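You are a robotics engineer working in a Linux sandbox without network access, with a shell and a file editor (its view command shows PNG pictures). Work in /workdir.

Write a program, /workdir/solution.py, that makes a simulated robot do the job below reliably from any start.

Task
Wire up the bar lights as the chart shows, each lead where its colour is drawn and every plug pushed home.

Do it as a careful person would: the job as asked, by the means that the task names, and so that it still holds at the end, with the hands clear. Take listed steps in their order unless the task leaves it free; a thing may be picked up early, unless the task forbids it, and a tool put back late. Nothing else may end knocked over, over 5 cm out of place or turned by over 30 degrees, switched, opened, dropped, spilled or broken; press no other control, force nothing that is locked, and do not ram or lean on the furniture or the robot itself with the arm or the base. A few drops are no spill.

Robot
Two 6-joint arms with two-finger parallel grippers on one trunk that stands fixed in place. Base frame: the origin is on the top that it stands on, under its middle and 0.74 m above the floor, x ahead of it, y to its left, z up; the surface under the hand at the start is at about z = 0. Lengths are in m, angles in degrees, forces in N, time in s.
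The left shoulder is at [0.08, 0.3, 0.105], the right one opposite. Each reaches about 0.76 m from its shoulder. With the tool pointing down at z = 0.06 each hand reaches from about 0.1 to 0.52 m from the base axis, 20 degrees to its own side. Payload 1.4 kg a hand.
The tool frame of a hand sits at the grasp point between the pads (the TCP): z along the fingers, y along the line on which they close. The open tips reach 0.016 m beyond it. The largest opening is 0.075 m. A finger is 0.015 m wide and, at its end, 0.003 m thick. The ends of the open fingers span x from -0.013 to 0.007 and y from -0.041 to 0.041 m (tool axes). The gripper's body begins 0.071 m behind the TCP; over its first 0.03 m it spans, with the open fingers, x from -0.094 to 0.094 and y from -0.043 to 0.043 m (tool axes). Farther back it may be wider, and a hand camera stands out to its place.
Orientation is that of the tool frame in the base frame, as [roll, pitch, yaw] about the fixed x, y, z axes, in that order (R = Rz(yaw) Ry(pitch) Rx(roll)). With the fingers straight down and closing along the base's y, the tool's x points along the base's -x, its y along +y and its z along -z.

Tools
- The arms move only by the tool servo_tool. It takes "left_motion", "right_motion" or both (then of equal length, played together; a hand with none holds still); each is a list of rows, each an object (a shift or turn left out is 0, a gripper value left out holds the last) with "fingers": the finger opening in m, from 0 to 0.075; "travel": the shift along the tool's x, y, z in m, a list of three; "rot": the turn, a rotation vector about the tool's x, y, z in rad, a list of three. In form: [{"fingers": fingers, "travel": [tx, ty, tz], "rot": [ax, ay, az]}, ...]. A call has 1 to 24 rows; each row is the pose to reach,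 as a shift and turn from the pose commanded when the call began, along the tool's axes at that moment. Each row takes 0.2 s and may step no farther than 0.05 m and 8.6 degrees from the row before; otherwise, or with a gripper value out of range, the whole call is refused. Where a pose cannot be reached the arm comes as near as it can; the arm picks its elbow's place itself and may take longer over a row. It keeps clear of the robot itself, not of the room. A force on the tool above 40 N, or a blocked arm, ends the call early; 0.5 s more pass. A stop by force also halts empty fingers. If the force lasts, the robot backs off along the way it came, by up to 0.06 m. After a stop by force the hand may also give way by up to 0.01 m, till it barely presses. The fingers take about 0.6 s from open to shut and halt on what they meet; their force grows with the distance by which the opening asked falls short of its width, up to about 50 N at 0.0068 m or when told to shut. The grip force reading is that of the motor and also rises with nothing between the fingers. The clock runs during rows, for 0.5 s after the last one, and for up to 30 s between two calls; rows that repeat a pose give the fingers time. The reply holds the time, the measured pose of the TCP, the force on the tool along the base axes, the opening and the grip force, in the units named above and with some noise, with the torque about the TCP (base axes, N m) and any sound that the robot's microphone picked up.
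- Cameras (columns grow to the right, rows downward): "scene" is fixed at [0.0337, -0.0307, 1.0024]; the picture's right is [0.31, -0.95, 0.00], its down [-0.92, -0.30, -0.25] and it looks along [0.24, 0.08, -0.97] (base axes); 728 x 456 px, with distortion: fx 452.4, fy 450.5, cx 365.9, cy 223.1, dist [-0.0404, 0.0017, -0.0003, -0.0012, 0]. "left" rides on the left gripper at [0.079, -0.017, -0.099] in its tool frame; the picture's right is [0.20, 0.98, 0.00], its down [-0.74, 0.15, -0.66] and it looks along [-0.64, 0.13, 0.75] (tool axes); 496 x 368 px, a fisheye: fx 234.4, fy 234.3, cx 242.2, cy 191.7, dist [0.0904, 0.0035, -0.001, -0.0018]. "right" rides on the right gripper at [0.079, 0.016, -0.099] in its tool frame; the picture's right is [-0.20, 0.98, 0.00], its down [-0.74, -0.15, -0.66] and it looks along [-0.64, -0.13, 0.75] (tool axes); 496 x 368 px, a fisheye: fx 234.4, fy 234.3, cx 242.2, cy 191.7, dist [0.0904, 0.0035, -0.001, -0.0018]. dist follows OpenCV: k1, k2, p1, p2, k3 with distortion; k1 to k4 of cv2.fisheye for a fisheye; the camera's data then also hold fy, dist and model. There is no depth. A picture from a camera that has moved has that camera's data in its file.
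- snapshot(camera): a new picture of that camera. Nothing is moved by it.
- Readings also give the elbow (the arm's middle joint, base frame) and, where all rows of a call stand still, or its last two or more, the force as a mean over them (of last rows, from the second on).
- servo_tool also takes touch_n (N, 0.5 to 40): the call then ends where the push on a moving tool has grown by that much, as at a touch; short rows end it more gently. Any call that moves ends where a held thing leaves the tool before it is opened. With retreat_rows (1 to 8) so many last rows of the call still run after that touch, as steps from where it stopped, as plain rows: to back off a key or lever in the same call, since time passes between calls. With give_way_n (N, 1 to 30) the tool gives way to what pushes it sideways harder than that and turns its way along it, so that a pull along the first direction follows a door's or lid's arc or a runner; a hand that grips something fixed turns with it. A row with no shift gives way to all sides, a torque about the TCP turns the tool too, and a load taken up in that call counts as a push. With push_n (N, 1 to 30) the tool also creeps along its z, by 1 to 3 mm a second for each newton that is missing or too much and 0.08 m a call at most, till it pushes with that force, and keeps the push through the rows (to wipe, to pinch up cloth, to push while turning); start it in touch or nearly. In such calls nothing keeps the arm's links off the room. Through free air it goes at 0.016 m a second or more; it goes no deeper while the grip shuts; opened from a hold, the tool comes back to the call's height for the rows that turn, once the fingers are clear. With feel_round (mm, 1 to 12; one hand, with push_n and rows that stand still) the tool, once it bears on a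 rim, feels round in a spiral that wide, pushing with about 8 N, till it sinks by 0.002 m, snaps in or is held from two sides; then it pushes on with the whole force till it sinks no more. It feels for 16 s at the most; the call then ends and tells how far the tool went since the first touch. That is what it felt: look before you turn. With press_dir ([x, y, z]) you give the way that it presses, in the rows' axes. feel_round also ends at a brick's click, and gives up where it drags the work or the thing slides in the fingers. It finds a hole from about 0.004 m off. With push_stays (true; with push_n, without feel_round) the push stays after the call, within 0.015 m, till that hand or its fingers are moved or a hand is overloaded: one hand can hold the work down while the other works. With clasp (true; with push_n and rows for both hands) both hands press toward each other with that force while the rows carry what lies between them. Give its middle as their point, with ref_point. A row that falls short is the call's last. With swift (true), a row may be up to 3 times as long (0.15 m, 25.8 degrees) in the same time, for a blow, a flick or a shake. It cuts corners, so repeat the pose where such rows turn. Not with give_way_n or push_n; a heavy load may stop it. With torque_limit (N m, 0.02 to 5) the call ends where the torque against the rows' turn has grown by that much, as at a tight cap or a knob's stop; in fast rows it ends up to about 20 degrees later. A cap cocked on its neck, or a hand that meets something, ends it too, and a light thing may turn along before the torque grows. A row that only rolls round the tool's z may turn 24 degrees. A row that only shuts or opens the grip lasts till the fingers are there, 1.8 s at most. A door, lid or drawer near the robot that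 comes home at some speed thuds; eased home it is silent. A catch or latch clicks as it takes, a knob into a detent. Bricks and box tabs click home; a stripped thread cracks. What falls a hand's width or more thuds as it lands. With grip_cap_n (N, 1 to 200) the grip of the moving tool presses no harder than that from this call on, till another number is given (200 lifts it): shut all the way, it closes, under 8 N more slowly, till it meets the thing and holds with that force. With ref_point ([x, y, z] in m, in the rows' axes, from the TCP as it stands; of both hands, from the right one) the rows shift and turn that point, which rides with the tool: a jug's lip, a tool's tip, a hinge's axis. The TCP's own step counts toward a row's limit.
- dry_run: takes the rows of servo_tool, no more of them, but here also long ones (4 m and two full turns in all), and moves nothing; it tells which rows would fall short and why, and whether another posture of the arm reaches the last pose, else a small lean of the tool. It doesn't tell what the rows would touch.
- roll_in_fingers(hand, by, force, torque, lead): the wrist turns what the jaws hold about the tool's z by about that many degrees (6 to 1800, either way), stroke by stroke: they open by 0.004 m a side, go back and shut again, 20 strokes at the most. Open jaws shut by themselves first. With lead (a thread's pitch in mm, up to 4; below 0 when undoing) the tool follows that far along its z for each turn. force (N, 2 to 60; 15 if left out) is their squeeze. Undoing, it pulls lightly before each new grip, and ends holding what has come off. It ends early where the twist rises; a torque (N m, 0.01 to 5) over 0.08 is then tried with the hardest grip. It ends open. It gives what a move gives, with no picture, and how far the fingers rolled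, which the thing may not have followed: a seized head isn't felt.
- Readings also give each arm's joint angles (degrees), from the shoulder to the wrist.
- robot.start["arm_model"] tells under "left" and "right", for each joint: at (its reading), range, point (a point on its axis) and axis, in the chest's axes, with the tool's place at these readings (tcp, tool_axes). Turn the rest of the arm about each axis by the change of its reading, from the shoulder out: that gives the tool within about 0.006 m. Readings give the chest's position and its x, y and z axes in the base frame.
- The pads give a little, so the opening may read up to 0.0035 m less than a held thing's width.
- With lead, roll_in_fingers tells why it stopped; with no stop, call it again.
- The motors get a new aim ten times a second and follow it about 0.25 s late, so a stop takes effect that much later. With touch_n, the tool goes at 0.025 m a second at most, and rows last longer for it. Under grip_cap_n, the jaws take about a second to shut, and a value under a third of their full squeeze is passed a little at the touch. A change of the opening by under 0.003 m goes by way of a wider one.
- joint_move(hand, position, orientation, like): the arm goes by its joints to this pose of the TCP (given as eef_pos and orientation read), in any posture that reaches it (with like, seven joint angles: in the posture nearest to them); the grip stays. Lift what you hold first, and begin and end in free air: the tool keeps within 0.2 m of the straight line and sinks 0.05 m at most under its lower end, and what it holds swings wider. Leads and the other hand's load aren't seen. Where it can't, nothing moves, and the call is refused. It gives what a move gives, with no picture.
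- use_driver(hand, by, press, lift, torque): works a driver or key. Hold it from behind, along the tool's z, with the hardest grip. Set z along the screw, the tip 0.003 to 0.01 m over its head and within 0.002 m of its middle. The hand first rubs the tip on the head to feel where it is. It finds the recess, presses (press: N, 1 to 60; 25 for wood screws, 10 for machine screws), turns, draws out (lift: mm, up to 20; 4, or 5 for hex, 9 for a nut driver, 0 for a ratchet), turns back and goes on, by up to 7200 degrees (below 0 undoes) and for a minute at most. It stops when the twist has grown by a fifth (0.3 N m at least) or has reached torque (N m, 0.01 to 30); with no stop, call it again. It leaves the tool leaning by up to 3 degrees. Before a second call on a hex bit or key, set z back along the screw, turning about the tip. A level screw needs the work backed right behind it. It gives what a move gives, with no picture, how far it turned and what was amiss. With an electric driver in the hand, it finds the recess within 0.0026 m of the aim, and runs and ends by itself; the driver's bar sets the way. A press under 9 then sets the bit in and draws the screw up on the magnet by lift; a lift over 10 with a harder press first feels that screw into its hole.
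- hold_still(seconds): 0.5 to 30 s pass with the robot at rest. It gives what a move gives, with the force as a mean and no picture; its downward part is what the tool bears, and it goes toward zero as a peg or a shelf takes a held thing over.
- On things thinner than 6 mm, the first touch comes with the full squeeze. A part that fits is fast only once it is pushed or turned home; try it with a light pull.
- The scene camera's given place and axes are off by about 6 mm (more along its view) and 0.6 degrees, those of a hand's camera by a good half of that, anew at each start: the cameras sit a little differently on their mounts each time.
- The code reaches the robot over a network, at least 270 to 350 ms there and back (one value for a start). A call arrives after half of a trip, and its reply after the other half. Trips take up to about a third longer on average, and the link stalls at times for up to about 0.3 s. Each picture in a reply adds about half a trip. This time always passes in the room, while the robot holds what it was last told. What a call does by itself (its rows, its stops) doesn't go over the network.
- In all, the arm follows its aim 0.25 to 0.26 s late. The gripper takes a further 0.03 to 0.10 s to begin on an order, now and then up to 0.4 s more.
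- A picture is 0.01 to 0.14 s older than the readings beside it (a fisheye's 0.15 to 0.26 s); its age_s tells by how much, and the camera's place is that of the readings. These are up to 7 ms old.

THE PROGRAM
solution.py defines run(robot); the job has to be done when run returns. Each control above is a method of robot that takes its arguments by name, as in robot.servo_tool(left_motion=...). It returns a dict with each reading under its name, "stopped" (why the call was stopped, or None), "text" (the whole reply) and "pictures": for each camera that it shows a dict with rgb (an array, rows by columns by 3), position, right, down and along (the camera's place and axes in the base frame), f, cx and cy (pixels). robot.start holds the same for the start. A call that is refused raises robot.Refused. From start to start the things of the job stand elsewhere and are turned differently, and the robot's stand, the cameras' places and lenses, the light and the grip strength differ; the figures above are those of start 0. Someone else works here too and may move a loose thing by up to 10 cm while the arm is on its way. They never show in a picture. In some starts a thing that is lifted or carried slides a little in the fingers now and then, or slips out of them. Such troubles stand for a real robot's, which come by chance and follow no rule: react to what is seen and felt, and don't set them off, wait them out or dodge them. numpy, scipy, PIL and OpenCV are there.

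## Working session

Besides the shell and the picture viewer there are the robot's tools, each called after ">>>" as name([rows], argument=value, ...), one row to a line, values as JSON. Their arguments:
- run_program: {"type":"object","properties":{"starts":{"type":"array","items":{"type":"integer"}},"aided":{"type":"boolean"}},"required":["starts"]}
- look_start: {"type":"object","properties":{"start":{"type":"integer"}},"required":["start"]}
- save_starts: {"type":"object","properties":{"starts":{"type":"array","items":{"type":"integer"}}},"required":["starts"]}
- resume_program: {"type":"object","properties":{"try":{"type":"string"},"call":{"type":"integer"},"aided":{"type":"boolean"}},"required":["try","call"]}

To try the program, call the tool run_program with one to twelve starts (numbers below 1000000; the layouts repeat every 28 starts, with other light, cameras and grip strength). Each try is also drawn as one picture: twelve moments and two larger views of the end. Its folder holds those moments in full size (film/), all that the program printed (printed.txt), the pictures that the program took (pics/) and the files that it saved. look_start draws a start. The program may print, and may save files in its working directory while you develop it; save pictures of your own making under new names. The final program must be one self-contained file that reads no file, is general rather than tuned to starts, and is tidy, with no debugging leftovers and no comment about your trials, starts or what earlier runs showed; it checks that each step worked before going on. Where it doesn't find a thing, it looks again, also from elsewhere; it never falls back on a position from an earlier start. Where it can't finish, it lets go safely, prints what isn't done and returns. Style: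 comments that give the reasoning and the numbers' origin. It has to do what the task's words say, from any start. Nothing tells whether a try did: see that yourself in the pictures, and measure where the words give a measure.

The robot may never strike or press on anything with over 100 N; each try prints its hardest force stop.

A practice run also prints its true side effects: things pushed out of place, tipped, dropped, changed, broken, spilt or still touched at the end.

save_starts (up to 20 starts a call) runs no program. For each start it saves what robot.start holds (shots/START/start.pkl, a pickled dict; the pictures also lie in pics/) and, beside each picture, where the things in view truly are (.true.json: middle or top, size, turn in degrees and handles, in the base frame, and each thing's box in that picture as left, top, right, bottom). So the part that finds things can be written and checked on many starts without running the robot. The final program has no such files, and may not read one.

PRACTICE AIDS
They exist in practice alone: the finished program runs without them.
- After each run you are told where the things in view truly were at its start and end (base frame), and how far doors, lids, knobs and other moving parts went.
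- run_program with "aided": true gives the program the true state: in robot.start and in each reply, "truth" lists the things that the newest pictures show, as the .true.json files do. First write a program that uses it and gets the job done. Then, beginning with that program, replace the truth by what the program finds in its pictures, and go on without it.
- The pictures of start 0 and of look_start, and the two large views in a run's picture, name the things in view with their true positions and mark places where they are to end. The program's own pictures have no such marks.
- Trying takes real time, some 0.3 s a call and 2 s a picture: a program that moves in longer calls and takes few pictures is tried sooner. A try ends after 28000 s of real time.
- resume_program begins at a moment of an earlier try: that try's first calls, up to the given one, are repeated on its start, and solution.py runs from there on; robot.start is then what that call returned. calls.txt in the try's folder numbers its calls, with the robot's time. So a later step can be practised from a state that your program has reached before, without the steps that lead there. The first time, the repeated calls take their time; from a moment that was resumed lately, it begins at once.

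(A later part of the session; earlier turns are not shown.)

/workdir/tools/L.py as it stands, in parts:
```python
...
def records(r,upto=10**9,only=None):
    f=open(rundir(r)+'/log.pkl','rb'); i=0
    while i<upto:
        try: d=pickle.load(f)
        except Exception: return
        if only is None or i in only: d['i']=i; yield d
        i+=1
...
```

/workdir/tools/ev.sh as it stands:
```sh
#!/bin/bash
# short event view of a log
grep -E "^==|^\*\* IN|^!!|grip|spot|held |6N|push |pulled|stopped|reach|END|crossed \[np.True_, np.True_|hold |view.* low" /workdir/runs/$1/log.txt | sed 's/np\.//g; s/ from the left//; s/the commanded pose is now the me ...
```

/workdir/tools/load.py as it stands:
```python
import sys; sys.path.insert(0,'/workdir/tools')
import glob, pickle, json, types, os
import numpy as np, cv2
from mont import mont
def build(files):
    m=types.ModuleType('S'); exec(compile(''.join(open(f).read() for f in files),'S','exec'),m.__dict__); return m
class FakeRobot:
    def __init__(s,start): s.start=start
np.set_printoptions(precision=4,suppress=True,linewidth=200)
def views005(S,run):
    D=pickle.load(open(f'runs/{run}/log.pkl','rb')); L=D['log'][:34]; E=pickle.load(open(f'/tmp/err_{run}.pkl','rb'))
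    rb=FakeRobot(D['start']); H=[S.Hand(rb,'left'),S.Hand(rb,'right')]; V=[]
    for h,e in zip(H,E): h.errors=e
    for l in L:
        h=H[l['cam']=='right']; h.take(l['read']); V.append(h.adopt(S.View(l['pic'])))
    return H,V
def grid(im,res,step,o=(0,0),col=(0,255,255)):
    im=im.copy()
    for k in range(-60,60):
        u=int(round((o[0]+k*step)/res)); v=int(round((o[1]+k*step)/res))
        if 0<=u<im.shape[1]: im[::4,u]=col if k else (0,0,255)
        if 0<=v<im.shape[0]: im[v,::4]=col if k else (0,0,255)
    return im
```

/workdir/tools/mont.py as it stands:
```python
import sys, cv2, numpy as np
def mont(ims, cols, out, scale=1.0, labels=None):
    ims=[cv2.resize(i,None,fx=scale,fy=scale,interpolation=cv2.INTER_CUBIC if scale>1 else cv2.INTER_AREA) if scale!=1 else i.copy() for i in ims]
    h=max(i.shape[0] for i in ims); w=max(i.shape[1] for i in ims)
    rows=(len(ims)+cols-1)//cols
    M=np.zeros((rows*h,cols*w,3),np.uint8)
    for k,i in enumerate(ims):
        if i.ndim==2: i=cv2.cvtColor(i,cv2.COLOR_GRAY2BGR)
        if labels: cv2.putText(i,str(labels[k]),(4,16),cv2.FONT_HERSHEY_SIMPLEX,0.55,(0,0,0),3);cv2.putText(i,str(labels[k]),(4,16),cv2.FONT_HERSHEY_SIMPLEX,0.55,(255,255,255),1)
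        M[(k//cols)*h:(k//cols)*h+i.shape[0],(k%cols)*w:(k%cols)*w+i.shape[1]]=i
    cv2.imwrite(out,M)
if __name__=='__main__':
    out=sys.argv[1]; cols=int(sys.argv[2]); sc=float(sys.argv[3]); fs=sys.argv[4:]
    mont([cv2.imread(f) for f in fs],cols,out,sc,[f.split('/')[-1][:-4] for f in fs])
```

```bash
cd /workdir; ls runs/015_start11; cat > tools/tr.py <<'EOF'
import sys; sys.path.insert(0,'/workdir/tools')
from L import *
# truth track of plugs of a colour through a run
last={}
for d in records(sys.argv[1]):
    if not d['truth']: continue
    out=[]
    for n,c in d['truth']:
        if sys.argv[2] in n:
            c=np.array(c)*1000
            if n not in last or np.linalg.norm(last[n]-c)>1.0:
                out.append(f"{n}={c.round(1).tolist()}"); last[n]=c
    if out: print(d['i'],d['tag'],d['call'],*out)
EOF
python3 tools/tr.py 015_start11 yellow
```

```text
calls.txt
film
film.png
joints.pkl
log.pkl
log.txt
pics
printed.txt
solution.py
start.pkl
0 survey 3 yellow plug=[378.0, 220.0, 7.0] yellow plug=[413.0, 191.0, 7.0]
1 survey 5 yellow plug=[378.0, 220.0, 7.0] yellow plug=[413.0, 191.0, 7.0]
2 survey 7 yellow plug=[378.0, 220.0, 7.0] yellow plug=[413.0, 191.0, 7.0]
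3 survey 9 yellow plug=[378.0, 220.0, 7.0] yellow plug=[413.0, 191.0, 7.0]
4 survey 11 yellow plug=[378.0, 220.0, 7.0] yellow plug=[413.0, 191.0, 7.0]
5 survey 13 yellow plug=[378.0, 220.0, 7.0] yellow plug=[413.0, 191.0, 7.0]
6 survey 15 yellow plug=[378.0, 220.0, 7.0] yellow plug=[413.0, 191.0, 7.0]
7 survey 17 yellow plug=[378.0, 220.0, 7.0] yellow plug=[413.0, 191.0, 7.0]
8 survey 19 yellow plug=[378.0, 220.0, 7.0] yellow plug=[413.0, 191.0, 7.0]
9 survey 23 yellow plug=[378.0, 220.0, 7.0] yellow plug=[413.0, 191.0, 7.0]
10 survey 25 yellow plug=[378.0, 220.0, 7.0] yellow plug=[413.0, 191.0, 7.0]
11 survey 27 yellow plug=[378.0, 220.0, 7.0] yellow plug=[413.0, 191.0, 7.0]
12 survey 29 yellow plug=[378.0, 220.0, 7.0] yellow plug=[413.0, 191.0, 7.0]
13 survey 31 yellow plug=[378.0, 220.0, 7.0] yellow plug=[413.0, 191.0, 7.0]
14 survey 33 yellow plug=[378.0, 220.0, 7.0] yellow plug=[413.0, 191.0, 7.0]
15 survey 35 yellow plug=[378.0, 220.0, 7.0] yellow plug=[413.0, 191.0, 7.0]
16 survey 37 yellow plug=[378.0, 220.0, 7.0] yellow plug=[413.0, 191.0, 7.0]
17 survey 39 yellow plug=[378.0, 220.0, 7.0] yellow plug=[413.0, 191.0, 7.0]
18 survey 42 yellow plug=[378.0, 220.0, 7.0] yellow plug=[413.0, 191.0, 7.0]
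19 survey 44 yellow plug=[378.0, 220.0, 7.0] yellow plug=[413.0, 191.0, 7.0]
20 survey 46 yellow plug=[378.0, 220.0, 7.0] yellow plug=[413.0, 191.0, 7.0]
21 survey 48 yellow plug=[378.0, 220.0, 7.0] yellow plug=[413.0, 191.0, 7.0]
22 survey 50 yellow plug=[378.0, 220.0, 7.0] yellow plug=[413.0, 191.0, 7.0]
23 survey 52 yellow plug=[378.0, 220.0, 7.0] yellow plug=[413.0, 191.0, 7.0]
24 survey 54 yellow plug=[378.0, 220.0, 7.0] yellow plug=[413.0, 191.0, 7.0]
25 survey 56 yellow plug=[378.0, 220.0, 7.0] yellow plug=[413.0, 191.0, 7.0]
26 survey 58 yellow plug=[378.0, 220.0, 7.0] yellow plug=[413.0, 191.0, 7.0]
27 survey 61 yellow plug=[378.0, 220.0, 7.0] yellow plug=[413.0, 191.0, 7.0]
28 survey 63 yellow plug=[378.0, 220.0, 7.0] yellow plug=[413.0, 191.0, 7.0]
29 survey 65 yellow plug=[378.0, 220.0, 7.0] yellow plug=[413.0, 191.0, 7.0]
30 survey 67 yellow plug=[378.0, 220.0, 7.0] yellow plug=[413.0, 191.0, 7.0]
31 survey 69 yellow plug=[378.0, 220.0, 7.0] yellow plug=[413.0, 191.0, 7.0]
32 survey 71 yellow plug=[378.0, 220.0, 7.0] yellow plug=[413.0, 191.0, 7.0]
33 survey 73 yellow plug=[378.0, 220.0, 7.0] yellow plug=[413.0, 191.0, 7.0]
34 survey 75 yellow plug=[378.0, 220.0, 7.0] yellow plug=[413.0, 191.0, 7.0]
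35 survey 77 yellow plug=[378.0, 220.0, 7.0] yellow plug=[413.0, 191.0, 7.0]
36 look 79 yellow plug=[378.0, 220.0, 7.0] yellow plug=[413.0, 191.0, 7.0]
37 look 81 yellow plug=[378.0, 220.0, 7.0] yellow plug=[413.0, 191.0, 7.0]
38 low 83 yellow plug=[378.0, 220.0, 7.0] yellow plug=[413.0, 191.0, 7.0]
39 look 88 yellow plug=[378.0, 220.0, 7.0] yellow plug=[413.0, 191.0, 7.0]
40 look 93 yellow plug=[378.0, 220.0, 7.0] yellow plug=[413.0, 191.0, 7.0]
41 look 96 yellow plug=[378.0, 220.0, 7.0] yellow plug=[413.0, 191.0, 7.0]
42 look 99 yellow plug=[378.0, 220.0, 7.0] yellow plug=[413.0, 191.0, 7.0]
43 look 101 yellow plug=[378.0, 220.0, 7.0] yellow plug=[413.0, 191.0, 7.0]
44 low 103 yellow plug=[378.0, 220.0, 7.0] yellow plug=[413.0, 191.0, 7.0]
45 look 108 yellow plug=[380.0, 191.0, 7.0] yellow plug=[310.0, 122.0, 61.0]
46 look 113 yellow plug=[381.0, 185.0, 7.0] yellow plug=[310.0, 123.0, 7.0]
47 look 115 yellow plug=[381.0, 185.0, 7.0] yellow plug=[310.0, 123.0, 7.0]
48 look 117 yellow plug=[381.0, 185.0, 7.0] yellow plug=[310.0, 123.0, 7.0]
49 low 119 yellow plug=[381.0, 185.0, 7.0] yellow plug=[310.0, 123.0, 7.0]
50 look 124 yellow plug=[406.0, 140.0, 7.0] yellow plug=[396.0, -82.0, 73.0]
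51 look 126 yellow plug=[408.0, 143.0, 7.0] yellow plug=[310.0, 123.0, 65.0]
52 look 131 yellow plug=[408.0, 143.0, 7.0] yellow plug=[336.0, 123.0, 7.0]
53 look 133 yellow plug=[408.0, 143.0, 7.0] yellow plug=[336.0, 123.0, 7.0]
54 look 135 yellow plug=[408.0, 143.0, 7.0] yellow plug=[336.0, 123.0, 7.0]
55 low 137 yellow plug=[408.0, 143.0, 7.0] yellow plug=[336.0, 123.0, 7.0]
56 look 142 yellow plug=[407.0, 141.0, 7.0] yellow plug=[397.0, -80.0, 72.0]
57 look 154 yellow plug=[407.0, 138.0, 8.0] yellow plug=[435.0, -125.0, 39.0]
58 look 157 yellow plug=[407.0, 138.0, 8.0] yellow plug=[435.0, -125.0, 39.0]
59 look 159 yellow plug=[407.0, 138.0, 8.0] yellow plug=[435.0, -125.0, 39.0]
60 low 161 yellow plug=[407.0, 138.0, 8.0] yellow plug=[435.0, -125.0, 39.0]
61 look 166 yellow plug=[396.0, 42.0, 73.0] yellow plug=[435.0, -125.0, 39.0]
62 look 179 yellow plug=[436.0, 2.0, 40.0] yellow plug=[435.0, -125.0, 39.0]
63 look 182 yellow plug=[436.0, 2.0, 40.0] yellow plug=[435.0, -125.0, 39.0]
64 look 184 yellow plug=[436.0, 2.0, 40.0] yellow plug=[435.0, -125.0, 39.0]
65 low 186 yellow plug=[436.0, 2.0, 40.0] yellow plug=[435.0, -125.0, 39.0]
66 look 191 yellow plug=[436.0, 2.0, 40.0] yellow plug=[435.0, -125.0, 39.0]
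67 look 193 yellow plug=[436.0, 2.0, 40.0] yellow plug=[435.0, -125.0, 39.0]
68 look 208 yellow plug=[436.0, 2.0, 40.0] yellow plug=[435.0, -125.0, 39.0]
69 look 210 yellow plug=[436.0, 2.0, 40.0] yellow plug=[435.0, -125.0, 39.0]
70 look 221 yellow plug=[436.0, 2.0, 40.0] yellow plug=[435.0, -125.0, 39.0]
71 look 224 yellow plug=[436.0, 2.0, 40.0] yellow plug=[435.0, -125.0, 39.0]
72 look 226 yellow plug=[436.0, 2.0, 40.0] yellow plug=[435.0, -125.0, 39.0]
73 low 228 yellow plug=[436.0, 2.0, 40.0] yellow plug=[435.0, -125.0, 39.0]
74 look 233 yellow plug=[431.0, 265.0, 10.0] yellow plug=[347.0, 94.0, 8.0]
75 look 235 yellow plug=[368.0, 195.0, 13.0] yellow plug=[336.0, 97.0, 9.0]
76 look 240 yellow plug=[365.0, 164.0, 11.0] yellow plug=[337.0, 97.0, 8.0]
77 look 242 yellow plug=[365.0, 164.0, 11.0] yellow plug=[337.0, 97.0, 8.0]
78 look 244 yellow plug=[365.0, 164.0, 11.0] yellow plug=[337.0, 97.0, 8.0]
79 look 246 yellow plug=[365.0, 164.0, 11.0] yellow plug=[337.0, 97.0, 8.0]
80 low 248 yellow plug=[365.0, 164.0, 11.0] yellow plug=[337.0, 97.0, 8.0]
81 look 253 yellow plug=[365.0, 165.0, 10.0] yellow plug=[337.0, 97.0, 8.0]
82 look 258 yellow plug=[364.0, 165.0, 10.0] yellow plug=[337.0, 96.0, 9.0]
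83 look 260 yellow plug=[364.0, 165.0, 11.0] yellow plug=[337.0, 96.0, 9.0]
84 look 262 yellow plug=[364.0, 165.0, 11.0] yellow plug=[337.0, 96.0, 9.0]
85 low 264 yellow plug=[365.0, 167.0, 11.0] yellow plug=[337.0, 96.0, 9.0]
86 look 269 yellow plug=[385.0, 195.0, 8.0] yellow plug=[339.0, 92.0, 8.0]
87 look 280 yellow plug=[386.0, 197.0, 8.0] yellow plug=[339.0, 91.0, 8.0]
88 look 283 yellow plug=[386.0, 197.0, 8.0] yellow plug=[339.0, 91.0, 8.0]
89 look 285 yellow plug=[386.0, 197.0, 8.0] yellow plug=[339.0, 91.0, 8.0]
90 look 288 yellow plug=[386.0, 197.0, 8.0] yellow plug=[339.0, 91.0, 8.0]
91 look 290 yellow plug=[386.0, 197.0, 8.0] yellow plug=[339.0, 91.0, 8.0]
92 look 292 yellow plug=[386.0, 197.0, 8.0] yellow plug=[339.0, 91.0, 8.0]
93 low 294 yellow plug=[386.0, 197.0, 8.0] yellow plug=[339.0, 91.0, 8.0]
94 look 299 yellow plug=[388.0, 195.0, 8.0] yellow plug=[336.0, 91.0, 8.0]
95 look 304 yellow plug=[388.0, 195.0, 8.0] yellow plug=[336.0, 91.0, 8.0]
96 look 307 yellow plug=[388.0, 195.0, 8.0] yellow plug=[336.0, 91.0, 8.0]
97 look 309 yellow plug=[388.0, 195.0, 8.0] yellow plug=[336.0, 91.0, 8.0]
98 low 311 yellow plug=[388.0, 195.0, 8.0] yellow plug=[336.0, 91.0, 8.0]
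99 look 316 yellow plug=[388.0, 195.0, 8.0] yellow plug=[336.0, 91.0, 8.0]
100 look 321 yellow plug=[388.0, 195.0, 8.0] yellow plug=[336.0, 91.0, 8.0]
101 look 323 yellow plug=[388.0, 195.0, 8.0] yellow plug=[336.0, 91.0, 8.0]
102 look 326 yellow plug=[388.0, 195.0, 8.0] yellow plug=[336.0, 91.0, 8.0]
103 look 330 yellow plug=[388.0, 195.0, 8.0] yellow plug=[336.0, 91.0, 8.0]
104 low 332 yellow plug=[388.0, 195.0, 8.0] yellow plug=[336.0, 91.0, 8.0]
105 look 337 yellow plug=[388.0, 195.0, 8.0] yellow plug=[336.0, 91.0, 8.0]
106 look 342 yellow plug=[388.0, 195.0, 8.0] yellow plug=[336.0, 91.0, 8.0]
107 look 344 yellow plug=[388.0, 195.0, 8.0] yellow plug=[336.0, 91.0, 8.0]
108 look 346 yellow plug=[388.0, 195.0, 8.0] yellow plug=[336.0, 91.0, 8.0]
109 look 348 yellow plug=[388.0, 195.0, 8.0] yellow plug=[336.0, 91.0, 8.0]
110 look 350 yellow plug=[388.0, 195.0, 8.0] yellow plug=[336.0, 91.0, 8.0]
111 low 352 yellow plug=[388.0, 195.0, 8.0] yellow plug=[336.0, 91.0, 8.0]
112 look 357 yellow plug=[399.0, 190.0, 8.0] yellow plug=[336.0, 89.0, 8.0]
113 look 359 yellow plug=[400.0, 190.0, 8.0] yellow plug=[336.0, 89.0, 8.0]
114 look 364 yellow plug=[400.0, 190.0, 8.0] yellow plug=[336.0, 89.0, 8.0]
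115 look 366 yellow plug=[400.0, 190.0, 8.0] yellow plug=[336.0, 89.0, 8.0]
116 look 370 yellow plug=[400.0, 190.0, 8.0] yellow plug=[336.0, 89.0, 8.0]
117 look 373 yellow plug=[400.0, 190.0, 8.0] yellow plug=[336.0, 89.0, 8.0]
118 low 375 yellow plug=[400.0, 190.0, 8.0] yellow plug=[336.0, 89.0, 8.0]
119 look 380 yellow plug=[400.0, 190.0, 7.0] yellow plug=[336.0, 89.0, 8.0]
120 look 393 yellow plug=[413.0, 186.0, 7.0] yellow plug=[336.0, 89.0, 8.0]
121 look 395 yellow plug=[413.0, 186.0, 7.0] yellow plug=[336.0, 89.0, 8.0]
122 look 397 yellow plug=[413.0, 186.0, 7.0] yellow plug=[336.0, 89.0, 8.0]
123 look 399 yellow plug=[413.0, 186.0, 7.0] yellow plug=[336.0, 89.0, 8.0]
124 low 401 yellow plug=[413.0, 186.0, 7.0] yellow plug=[336.0, 89.0, 8.0]
125 look 406 yellow plug=[413.0, 185.0, 8.0] yellow plug=[339.0, 82.0, 9.0]
126 look 411 yellow plug=[413.0, 185.0, 8.0] yellow plug=[339.0, 82.0, 9.0]
127 look 414 yellow plug=[413.0, 185.0, 8.0] yellow plug=[339.0, 82.0, 9.0]
128 look 416 yellow plug=[413.0, 185.0, 8.0] yellow plug=[339.0, 82.0, 9.0]
129 low 418 yellow plug=[413.0, 185.0, 8.0] yellow plug=[339.0, 82.0, 9.0]
130 look 423 yellow plug=[413.0, 185.0, 8.0] yellow plug=[339.0, 82.0, 9.0]
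131 look 434 yellow plug=[413.0, 185.0, 8.0] yellow plug=[339.0, 82.0, 9.0]
132 look 437 yellow plug=[413.0, 185.0, 8.0] yellow plug=[339.0, 82.0, 9.0]
133 look 439 yellow plug=[413.0, 185.0, 8.0] yellow plug=[339.0, 82.0, 9.0]
134 look 441 yellow plug=[413.0, 185.0, 8.0] yellow plug=[339.0, 82.0, 9.0]
135 look 443 yellow plug=[413.0, 185.0, 8.0] yellow plug=[339.0, 82.0, 9.0]
136 low 445 yellow plug=[413.0, 185.0, 8.0] yellow plug=[339.0, 82.0, 9.0]
137 look 450 yellow plug=[413.0, 185.0, 8.0] yellow plug=[339.0, 82.0, 9.0]
138 look 465 yellow plug=[413.0, 185.0, 8.0] yellow plug=[339.0, 82.0, 9.0]
139 look 467 yellow plug=[413.0, 185.0, 8.0] yellow plug=[339.0, 82.0, 9.0]
140 look 472 yellow plug=[413.0, 185.0, 8.0] yellow plug=[339.0, 82.0, 9.0]
141 look 474 yellow plug=[413.0, 185.0, 8.0] yellow plug=[339.0, 82.0, 9.0]
142 look 476 yellow plug=[413.0, 185.0, 8.0] yellow plug=[339.0, 82.0, 9.0]
143 low 478 yellow plug=[413.0, 185.0, 8.0] yellow plug=[339.0, 82.0, 9.0]
144 look 483 yellow plug=[413.0, 185.0, 8.0] yellow plug=[339.0, 82.0, 9.0]
145 look 499 yellow plug=[413.0, 185.0, 8.0] yellow plug=[339.0, 82.0, 9.0]
146 look 501 yellow plug=[413.0, 185.0, 8.0] yellow plug=[339.0, 82.0, 9.0]
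147 look 506 yellow plug=[413.0, 185.0, 8.0] yellow plug=[339.0, 82.0, 9.0]
148 look 508 yellow plug=[413.0, 185.0, 8.0] yellow plug=[339.0, 82.0, 9.0]
149 look 510 yellow plug=[413.0, 185.0, 8.0] yellow plug=[339.0, 82.0, 9.0]
150 low 512 yellow plug=[413.0, 185.0, 8.0] yellow plug=[339.0, 82.0, 9.0]
151 look 517 yellow plug=[413.0, 185.0, 8.0] yellow plug=[339.0, 82.0, 9.0]
152 look 519 yellow plug=[413.0, 185.0, 8.0] yellow plug=[339.0, 82.0, 9.0]
153 look 524 yellow plug=[413.0, 185.0, 8.0] yellow plug=[339.0, 82.0, 9.0]
154 look 526 yellow plug=[413.0, 185.0, 8.0] yellow plug=[339.0, 82.0, 9.0]
155 look 528 yellow plug=[413.0, 185.0, 8.0] yellow plug=[339.0, 82.0, 9.0]
156 low 530 yellow plug=[413.0, 185.0, 8.0] yellow plug=[339.0, 82.0, 9.0]
157 look 535 yellow plug=[413.0, 185.0, 8.0] yellow plug=[339.0, 82.0, 9.0]
158 look 546 yellow plug=[413.0, 185.0, 8.0] yellow plug=[339.0, 82.0, 9.0]
159 look 549 yellow plug=[413.0, 185.0, 8.0] yellow plug=[339.0, 82.0, 9.0]
160 look 551 yellow plug=[413.0, 185.0, 8.0] yellow plug=[339.0, 82.0, 9.0]
161 low 553 yellow plug=[413.0, 185.0, 8.0] yellow plug=[339.0, 82.0, 9.0]
162 look 558 yellow plug=[413.0, 185.0, 8.0] yellow plug=[339.0, 83.0, 9.0]
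```

```bash
cd /workdir; python3 tools/L.py 015_start11 b 72 73 74 75; grep -n -A22 "socket 1 from the left (red) try 0" runs/015_start11/log.txt | cut -c1-200 | head -50
```

```text
249:== socket 1 from the left (red) try 0 plug [ 0.34  -0.002  0.006] 62.634 
250-  grip left [-0.005, 35.0, 0.0, -18.0, 0.03] 3.5
251-  [view 71 l look c=224] [359.4  13.8 114.1]
252-   loose y(355,434,67|-0.05) y(436,58,12|0.26) g(262,135,-103|0.65) g(200,168,-105|0.61) r(335,-1,66|0.72) b(273,71,117|0.71)
253-  grip left [-0.005, 35.0, 0.0, -18.0, 0.03] 1.71
254-  [view 72 l look c=226] [328.2 -13.9  76.7]
255-   loose y(355,434,67|-0.05) y(436,58,12|0.26) g(262,144,-104|0.66) g(198,180,-106|0.61) r(336,2,64|0.73) b(274,78,117|0.73)
256-  grip left [-0.008, 35.0, 0.0, -18.0, 0.03] 2.42
257-  low     t=393.4 c=227 p=[326.7  -9.6  30.7] lag=[-0.6 -1.7  2. ] F=[ 2.5 -7.   0.8] gap=0.0294
258-  [view 73 l low c=228] [325.8  -9.6  30.3]
259-   low fit [2.9 1.7] -0.155 0.6 0.7585841 1.0 [338.9   4.1   6.5]
260-  down    t=395.6 c=229 p=[326.5 -10.8  18.6] lag=[-0.9 -0.3 -5.8] F=[-3.4  7.5  0.4] gap=0.0294
261-   tip [329.2  -7.8   1.9] off [-2.5 -1.2  2. ]
262-  shut    t=396.8 c=230 p=[326.6  -9.8  18.8] lag=[-1.1 -1.3 -5.9] F=[-0.3  1.1  1. ] gap=0.0114
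263-   hold [ 0.899  0.    -0.371] 34.922 table 1.985
264-   crossed [np.True_, np.False_] 0
265-  lifted  t=398.7 c=231 p=[330.2 -11.7  73.2] lag=[-3.7  1.9  5.6] F=[-0.8  1.5 -4. ] gap=0.0114
266-      ** call 232 403.9 ['heard: pop, pop']
267-  [view 74 l look c=233] [388.6 425.8  82.6]
268-   loose y(355,434,67|-0.05) y(436,58,12|0.26) g(262,144,-104|0.56) g(198,180,-106|0.51) b(274,78,117|0.63)
269-   rim -4.3 0.7834538
270-   rim 1.9 0.720514
271-   ring [0.    0.23  1.142]
```

View /workdir/v/a.png

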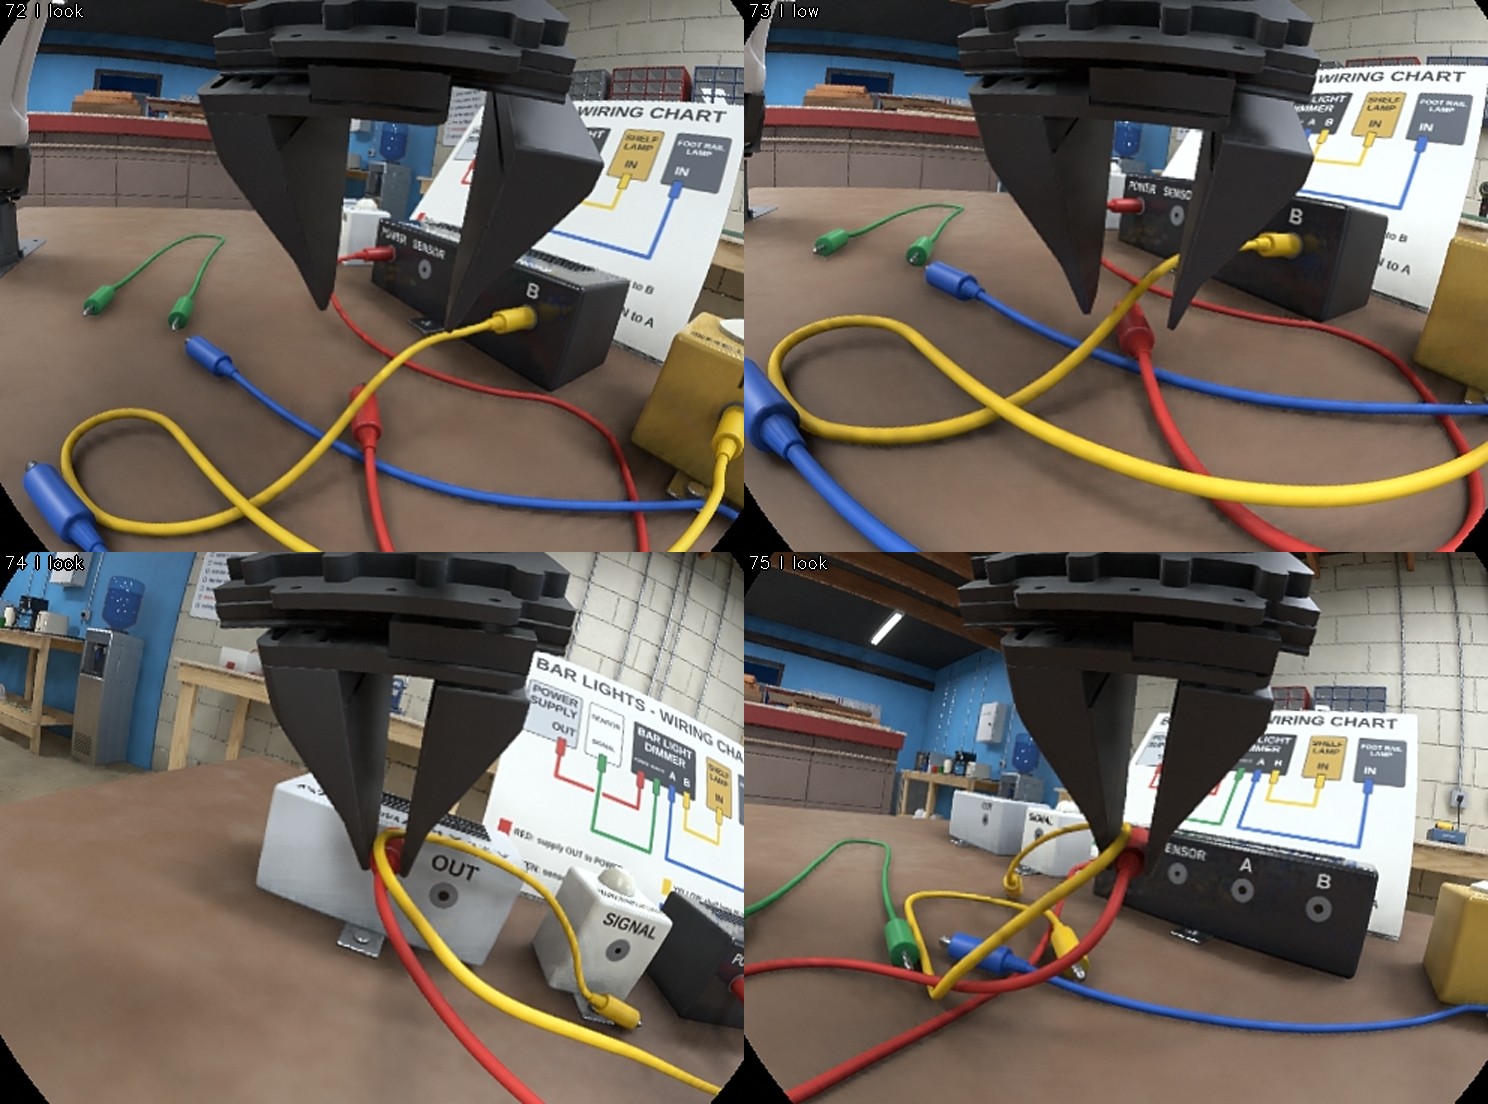

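```bash
cd /workdir; grep -h -E "near|touch|6N|push |ring|held " runs/015_start14/log.txt | cut -c1-120 | head -100; grep -h "heard" runs/015_*/log.txt | sed 's/.*heard//' | sort | uniq -c
```

```text
   ring [0.    0.312 0.004]
   held True [ 0.288 -0.    -0.765] 36.95
    near 0.016 [15.7  1.6 -0.7]
    near 0.011 [12.2  0.7  0.9]
    near 0.006 [ 5.9  0.8 -0. ]
    near 0.004 [ 3.4 -0.  -0.3]
    touch [-2.1  1.4 -0.7] [-2.3  0.1 -0.7]
    6N [-5.7  1.6 -0.8] [-9.5 -2.2  0.6] False
    touch [-4.1  1.1  0. ] [-4.  -2.1 -0.6]
    6N [-5.6  1.7 -1. ] [-8.1  0.7  1.2] False
    push 17 [ 1.247  1.142 -0.81 ] [-0.7 -0.1  0.4] True [-0.542  0.041  0.107]
   ring [ 0.     1.368 -0.043]
   held True [0.106 0.    0.42 ] 38.668
    near 0.016 [17.5  3.3  2.5]
    near 0.011 [12.7  0.8  0.4]
    near 0.006 [ 5.3 -0.6 -1. ]
    near 0.004 [ 3.6 -0.3 -1.4]
    near 0.002 [ 1.8  0.3 -1.6]
    near 0.001 [ 0.555 -0.434 -0.009]
    touch [-6.3  0.8  1.3] [-2.7 -3.5 -0.9]
    6N [-11.7   2.2   1.1] [-9.4 -5.6 -1.3] False
    push 17 [-1.3 -1.3  1.7] [ -6.3 -10.2  -2.9] True [ 0.784 -0.751 -0.257]
   ring [ 0.    -0.429  0.129]
   held True [ 1.416 -0.     0.319] 35.808
    near 0.016 [16.4 -1.  -1. ]
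    near 0.011 [12.1  0.6 -1.3]
    near 0.006 [ 5.8 -0.3 -0.9]
    near 0.004 [ 3.4 -0.9 -0.3]
    near 0.002 [ 1.421 -0.128 -0.184]
    touch [-6.2 -0.5 -0.4] [ 0.4 -3.  -0.4]
    6N [-12.2  -0.6  -1.9] [-4.  -3.5  0.8] False
    push 17 [-2.9  1.3 -1.2] [ 6.  -8.4  0.7] True [-0.787 -1.156  0.131]
   ring [ 0.    -0.465 -0.912]
   held True [-0.393  0.     0.589] 38.054
    near 0.016 [15.8 -1.3 -0.2]
    near 0.011 [12.6 -0.6 -1.3]
    near 0.006 [ 6.2 -0.3  0.8]
    near 0.004 [ 2.9  0.8 -1.3]
    near 0.002 [ 1.6 -0.2 -0.4]
    touch [-8.5 -0.6  1.5] [-6.7 12.4 -1.9]
    6N [-14.5  -2.   -0.2] [-1.7 -8.5  1.2] False
    push 17 [-5.6  0.3  1.4] [-5.6 10.9 -2.6] True [-1.196 -0.651  0.333]
   ring [0.    1.311 0.816]
   held True [5.3 0.  0.5] 36.565
    near 0.016 [16.5  1.5  0.1]
    near 0.011 [13.1 -0.6  1.8]
    near 0.006 [ 5.7 -0.3  0.8]
    near 0.004 [ 3.   0.1 -0.8]
    touch [-4.3 -3.1  0.1] [-5.   2.8 -3.2]
    6N [-8.2 -3.  -0.6] [-8.   1.2  0.4] False
    push 17 [-1.9 -3.2  0.2] [ 3.4 -2.2 -1.6] True [ 0.053 -0.258  0.047]
   ring [ 0.    -0.708  0.404]
   held True [1.068 0.    0.589] 37.997
    near 0.016 [15.6  1.1 -1.1]
    near 0.011 [12.2  0.7  0.5]
    near 0.006 [ 5.6 -0.5 -0.7]
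    near 0.004 [ 3.4  0.7 -0.1]
    touch [-4.2  0.9 -0.2] [-4.5 -0.9  0.6]
    6N [-8.3  1.4 -1.1] [-8.8 -0.4  0.5] False
    push 17 [-1.184 -0.218 -0.329] [ 1.1 -0.2 -1.1] True [ 0.269 -0.098  0.049]
   ring [ 0.     0.762 -0.083]
   held True [ 2.8 -0.   1.1] 38.058
    near 0.016 [16.4 -0.5 -1.6]
    near 0.011 [14.  -1.3  2. ]
    near 0.006 [ 4.   0.6 -1.4]
    near 0.004 [ 2.5  0.3 -0.9]
    near 0.002 [ 2.5 -0.5  0.5]
    touch [-5.4 -0.4 -0.3] [ 1.6 -2.1  1.7]
    6N [-11.8  -1.7  -1.1] [-4.4 -0.3  1.2] False
    push 17 [ 0.375  0.005 -0.4  ] [ 1.3  0.2 -4.1] False [ 0.18  -0.149 -0.226]
    push 22 [-1.6  0.2 -0.3] [ 0.9 -1.   0.9] True [-0.312 -0.294 -0.199]
   ring [0.  1.7 1.2]
   held True [ 2.9 -0.   0.9] 36.936
    near 0.016 [17.3 -2.4  0.2]
    near 0.011 [13.  -0.7  0.2]
    near 0.006 [ 4.6 -1.2 -0.6]
    near 0.004 [ 3.3  0.5 -0.1]
    touch [-5.7 -1.1  0.3] [-7.4  5.9 -2.3]
    6N [-13.1  -2.1  -1.1] [-3.4 -2.5  0.4] False
    push 17 [-2.1 -0.4  0.3] [-2.8  4.3 -3.1] True [-0.185 -0.522 -0.013]
      2 : pop']
      1 : pop, pop']
     31 : snap']
```

```bash
cd /workdir; grep -B14 -A6 "pop" runs/015_start{0,1,4,9,14}/log.txt | cut -c6-190
```

```text
015_start9/log.txt-   loose r(441,127,174|0.12) y(330,292,64|0.18) y(306,333,112|0.22) y(309,321,-92|0.15) g(309,-5,-98|0.40) g(356,-3,-98|0.70) y(330,170,-68|0.69) b(227,36,118|0.62) b
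015_start9/log.txt-  grip left [-0.005, 35.0, 0.0, 0.0, 0.03] 3.0
015_start9/log.txt-  [view 51 l look c=166] [325.9 183.6  74.9]
015_start9/log.txt-   loose r(441,127,174|0.12) y(330,292,64|0.18) y(306,333,112|0.22) y(309,321,-92|0.15) g(356,-3,-98|0.70) b(227,36,118|0.62) b(185,14,118|0.59) y(331,169,-61|0.71) y
015_start9/log.txt-  grip left [-0.005, 35.0, 0.0, 0.0, 0.03] 3.0
015_start9/log.txt-  low     t=293.0 c=167 p=[325.  181.6  33.7] lag=[-0.7 -0.2 -1.1] F=[1.1 1.  3.1] gap=0.0293
015_start9/log.txt-  [view 52 l low c=168] [325.4 181.6  32.8]
015_start9/log.txt-   low fit [-0.418  0.08 ] 0.162 0.5 0.79688644 1.0 [330.7 169.1   6.5]
015_start9/log.txt-  down    t=295.4 c=169 p=[324.2 181.5  19.3] lag=[-6.9  2.8 -9. ] F=[0.5 0.1 5.7] gap=0.0293
015_start9/log.txt-   tip [326.2 177.8   2.7] off [0.3 0.  2.7]
015_start9/log.txt-  shut    t=296.6 c=170 p=[321.  179.9  18.6] lag=[-3.7  4.3 -8.3] F=[-1.3  1.6  5.2] gap=0.0115
015_start9/log.txt-   hold [-3.2  0.  -0.4] 35.363 table 1.807
015_start9/log.txt-   crossed [np.True_, np.False_] 0
015_start9/log.txt-  lifted  t=298.5 c=171 p=[318.7 180.5  75. ] lag=[ 2.3 -0.6  3.6] F=[-0.5  1.2 -4.5] gap=0.0115
015_start9/log.txt:      ** call 172 302.3 ['heard: pop']
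015_start9/log.txt-  [view 53 l look c=173] [391.7 -75.   65.6]
015_start9/log.txt-   loose r(441,127,174|0.12) y(330,292,64|0.18) y(306,333,112|0.22) y(309,321,-92|0.15) b(227,36,118|0.52) b(185,14,118|0.49) y(323,182,123|0.48) y(482,153,119|0.36) 
015_start9/log.txt-   rim -4.5 0.7395238
015_start9/log.txt-   rim 2.2 0.7849386
015_start9/log.txt-   ring [ 0.  -4.5  0.4]
015_start9/log.txt-   held True [-5.2 -0.  -0.7] 48.665
015_start9/log.txt-      ** call 174 305.6 ['stopped: stopped in row 5 (left hand): the arm was blocked; the commanded pose is now the measured one']
015_start9/log.txt-    near 0.016 [   9.1 -117.7    6.2]
015_start9/log.txt:      ** call 175 308.6 ['heard: pop']
015_start9/log.txt-    near 0.011 [ 5.1 15.8 -7.8]
015_start9/log.txt-    near 0.006 [8.2 6.6 2.7]
015_start9/log.txt-    near 0.004 [4.5 2.  2. ]
015_start9/log.txt-    near 0.002 [3.1 1.3 2. ]
015_start9/log.txt-    near 0.001 [2.7 0.9 2.8]
015_start9/log.txt-    touch [-0.413 -0.24  -0.492] [-4.8  7.3 -1.9]
```

```bash
cd /workdir; python3 tools/L.py 015_start9 b 50 52 53 54; tools/ev.sh 015_start9 | head -60
```

```text
== socket 3 (red) try 0 plug [ 0.453 -0.112 0.006] 67.269 
 grip right [0.008, 20.0, -36.0, 18.0, 0.03] 3.57 v21 | hold [-11.9 0. -6.4] 30.055 table 0.762
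 grip right [-0.005, 35.0, 0.0, 0.0, 0.03] 0.0 v26 | hold [-1.8 0. -0.3] 35.132 table 1.336
 spot [ 0.329 -0.06 0.006] 60.0 62.335 0.31
 held True [-3.1 -0. 0.6] 40.1
 6N [-9.2 2.3 0.8] [-2.2 9.1 2.6] False
 push 17 [-1.024 0.131 1.466] [-1.3 -0.7 -1.4] True [ 0.466 -0.43 -0.063]
** IN socket 3 (red)
== socket 1 (red) try 0 plug [ 0.398 -0.094 0.006] 78.546 
 grip right [-0.005, 20.0, 0.0, 0.0, 0.03] 1.0 v31 | hold [-0.3 0. 2.7] 20.137 table -0.734
 grip left [-0.005, 35.0, 0.0, 0.0, 0.03] 0.0 v36 | hold [-4.4 0. -0.4] 35.425 table 2.936
 spot [0.269 0.08 0.006] 0.0 34.729 0.46
 crossed [True_, True_] 1
 held True [-5. -0. 0.4] 39.297
 grip left [-0.005, 35.0, 0.0, 0.0, 0.03] 0.0 v42 | hold [-3.6 0. -0.6] 35.164 table 3.0
 spot [0.249 0.1 0.006] 0.0 -0.453 0.19
 held True [-3.5 0. 0. ] 37.757
 6N [-8. 2.1 0.1] [-10.5 -2.6 -2.4] False
 push 17 [-1.7 0.7 0.9] [ 0.6 -1.6 -1.1] True [ 0.555 -0.23 0.181]
** IN socket 1 (red)
== socket 6 (yellow) try 0 plug [0.38 0.186 0.006] -81.351 
 grip left [-0.005, 35.0, 0.0, 0.0, 0.03] 0.0 v47 | hold [-1.13 0. -0.243] 35.203 table 1.063
 held True [-0.96 0. 0.072] 34.084
 6N [-10.6 -2.4 -1. ] [-8. 2.5 0.4] False
 push 17 [-2.3 -0. -0.5] [ 1.8 -0.2 1.6] True [-0.195 -0.998 -0.006]
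** IN socket 6 (yellow)
== socket 7 (yellow) try 0 plug [0.331 0.17 0.006] -75.595 
 grip left [-0.005, 35.0, 0.0, 0.0, 0.03] 3.0 v52 | hold [-3.2 0. -0.4] 35.363 table 1.807
 held True [-5.2 -0. -0.7] 48.665
 ** call 174 305.6 ['stopped: stopped in row 5 (left hand): the arm was blocked; ']
 6N [-2.7 -1.4 -0.6] [-11.2 7.2 -0.8] False
 6N [-2.8 -1.1 -1.9] [-9.2 3.7 -0.9] False
 pulled [22. 22.8 2. ] [ 2.6 -5.4 0.5]
 held True [-3.1 0. -0.4] 49.358
 6N [-4.5 -0.9 1.2] [ -2.1 -11.6 1.7] False
 6N [-6.9 -1.7 5.7] [-4.2 -5.6 -0.2] False
 push 17 [ 4. -0.8 6.5] [-1.5 4.2 -4. ] False [-0.267 0.365 -0.466]
 push 22 [ 3.7 -0.6 7. ] [-5.2 12.6 -1.7] False [ 0.192 0.77 -0.242]
 push 27 [ 2.9 -0.5 6.6] [-4.9 9.7 -1.6] False [-0.074 0.869 -0.441]
 ** call 202 361.1 ['stopped: stopped in row 9 (left hand): the force on the tool passed its limit at 40 N (the readings are from after
 push 31 [ 2.1 -0.8 6. ] [-4.4 9.3 -3.4] False [-2.3 2.7 -0.2]
 pulled [6.1 2.1 6.1] [ 5.6 -9.4 3.3]
 grip left [-0.005, 35.0, 0.0, 0.0, 0.03] 0.0 v59 | hold [-1.395 0. -0.171] 34.946 table 1.108
 spot [0.329 0.12 0.006] -60.0 -60.304 0.32
 held True [-3.4 -0. -0.5] 32.399
 6N [-9.3 -3.5 -0.1] [-8.2 1.9 2.3] False
 push 17 [-1.8 -1.1 -0.1] [-2.6 5.4 -2.3] True [-0.672 -0.729 0.356]
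 ** call 232 409.7 ["left hand out of reach, approached as far as the arm can: row 3 (row 3: the arm can't take that pose from this pos
** IN socket 7 (yellow)
== socket 2 (green) try 0 plug [ 0.271 -0.081 0.006] -138.804 
 grip left [-0.036, 20.0, 0.0, 180.0, 0.021] 2.46 v64 | hold [-42.6 0. -8.6] -160.027 table 1.978
 crossed [True_, True_] 1
 spot [0.229 0.08 0.006] 135.0 149.316 0.46
 ** call 260 468.8 ['stopped: stopped in row 1 (right hand): the force on the tool passed its limit at 40 N (the readings are from afte
 grip right [-0.036, 20.0, 0.0, 0.0, 0.03] 1.79 v69 | hold [26.2 0. 6.3] 20.018 table 3.0
 spot [0.329 0.14 0.006] 0.0 58.457 0.38
!! SETBACK the plug isn't where it was
== socket 4 (green) try 0 plug [0.218 0.1 0.006] 123.498 
!! SETBACK the plug isn't where it was
== socket 2 (green) try 3 plug [ 0.223 -0.015 0.006] -108.125 
```

View /workdir/v/a.png

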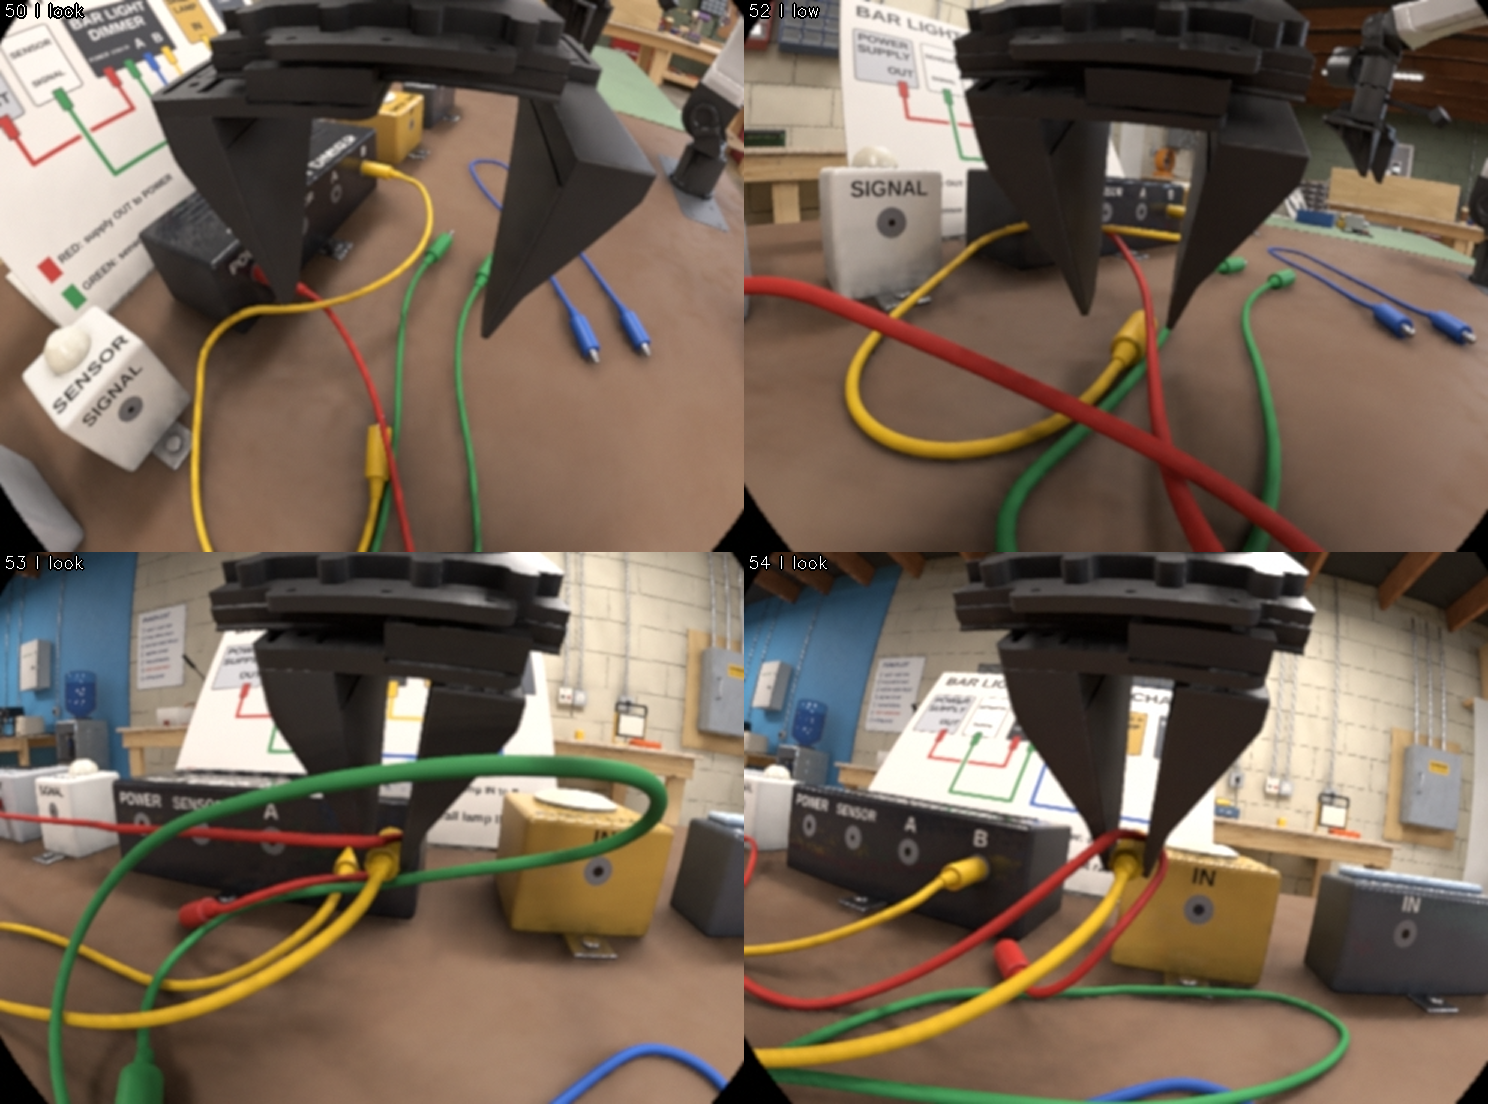

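```bash
cd /workdir; cat tools/hs2.py; cat tools/J.py; cat tools/load.py | head -40
```

```text
import sys,re; sys.path.insert(0,'/workdir/tools')
from J import *
def nums(s): return [float(x) for x in re.findall(r'-?\d+\.?\d*(?:e-?\d+)?',s)]
np.set_printoptions(precision=1,suppress=True,linewidth=200)
S=mod(); A=[]
for run in sys.argv[1:]:
    L=open(rundir(run)+'/log.txt').read().split('\n'); want={}; last=None
    for i,l in enumerate(L):
        if '[view' in l: last=int(l.split()[1])
        if l.startswith('   hold'): hold=nums(l)
        if l.startswith('   held'): want[last]=(hold,nums(l))
    J=job(S,run); P=np.array([s.place for s in J.sockets]); rel=np.array([.3115,.196,.0785,.026,-.026,-.0785,-.2055,-.331])
    y0=np.round(np.mean(P[:,1]-rel)+.0012,2)-.0012 if 0 else np.mean(P[:,1]-rel)
    T=np.c_[np.full(8,.4495),y0+rel,np.full(8,.0395)]
    for d in records(run,only=set(want)):
        v=view(S,d,J.hands); col,c,a=d['held']; hold,held=want[d['i']]
        rs=[(t,S.ring_ray(v,t,0.007)) for t in T if np.linalg.norm(t-v.p)<0.3 and S.unit(t-v.p)[0]>0.5]; rs=[r for r in rs if r[1] is not None]
        if len(rs)<2: continue
        cam=S.crossing(np.array([r[0] for r in rs]),np.array([r[1] for r in rs]))
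        est=d['tool_p']+d['tool_R']@(S.plain_hold('red').centre+np.array(held[:3])/1000@S.attitude(0,35))
        t=min([np.array(t[1]) for t in d['truth'] if t[0]==col+' plug'],key=lambda t:np.linalg.norm(t-est))
        e=(v.p-cam)*1000; tot=(est-t)*1000
        print(run[4:],d['i'],d['hand'][0],col[0],'y%4.0f'%(est[1]*1000),len(rs),'cam err',e,'hold err',tot-e,'hold x',hold[0],held[0],'true',round(held[0]-(tot-e)[0],1),'ang',round(held[3]),'table',hold[4])
        A.append(np.r_[e,tot-e])
A=np.array(A); print(A.mean(0),A.std(0))
import sys; sys.path.insert(0,'/workdir/tools')
from L import *
import re,ast,time
def job(S,run,places=None):
    rb,_=hands(S,run); J=S.Job(rb); X,Y,Z=np.eye(3)
    if places is None:
        m=re.findall(r'survey [\d.]+ (\[\[.*?\]\])',open(rundir(run)+'/log.txt').read())
        places=np.array(ast.literal_eval(m[-1]))/1000
    colours=('red','green','red','green','blue','yellow','yellow','blue')
    J.sockets=[S.Socket(*e) for e in zip(range(8),places,colours)]; J.front_x=np.median(places[:,0])
    for first,last,left,right,crown in S.DEVICES:
        x,_,z=places[first:last+1].mean(0); low=np.array([x,places[last,1]-right,-0.1]); high=np.array([x+0.12,places[first,1]+left,z+S.ABOVE_SOCKET])
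        J.devices+=[(low,high)]+[(low+0.012*X,high+crown*Z)]*(crown>0)
    J.devices.append((np.array([J.front_x+0.11,-1,-0.1]),np.array([2,1,0.3])))
    return J
import sys; sys.path.insert(0,'/workdir/tools')
import glob, pickle, json, types, os
import numpy as np, cv2
from mont import mont
def build(files):
    m=types.ModuleType('S'); exec(compile(''.join(open(f).read() for f in files),'S','exec'),m.__dict__); return m
class FakeRobot:
    def __init__(s,start): s.start=start
np.set_printoptions(precision=4,suppress=True,linewidth=200)
def views005(S,run):
    D=pickle.load(open(f'runs/{run}/log.pkl','rb')); L=D['log'][:34]; E=pickle.load(open(f'/tmp/err_{run}.pkl','rb'))
    rb=FakeRobot(D['start']); H=[S.Hand(rb,'left'),S.Hand(rb,'right')]; V=[]
    for h,e in zip(H,E): h.errors=e
    for l in L:
        h=H[l['cam']=='right']; h.take(l['read']); V.append(h.adopt(S.View(l['pic'])))
    return H,V
def grid(im,res,step,o=(0,0),col=(0,255,255)):
    im=im.copy()
    for k in range(-60,60):
        u=int(round((o[0]+k*step)/res)); v=int(round((o[1]+k*step)/res))
        if 0<=u<im.shape[1]: im[::4,u]=col if k else (0,0,255)
        if 0<=v<im.shape[0]: im[v,::4]=col if k else (0,0,255)
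    return im
```

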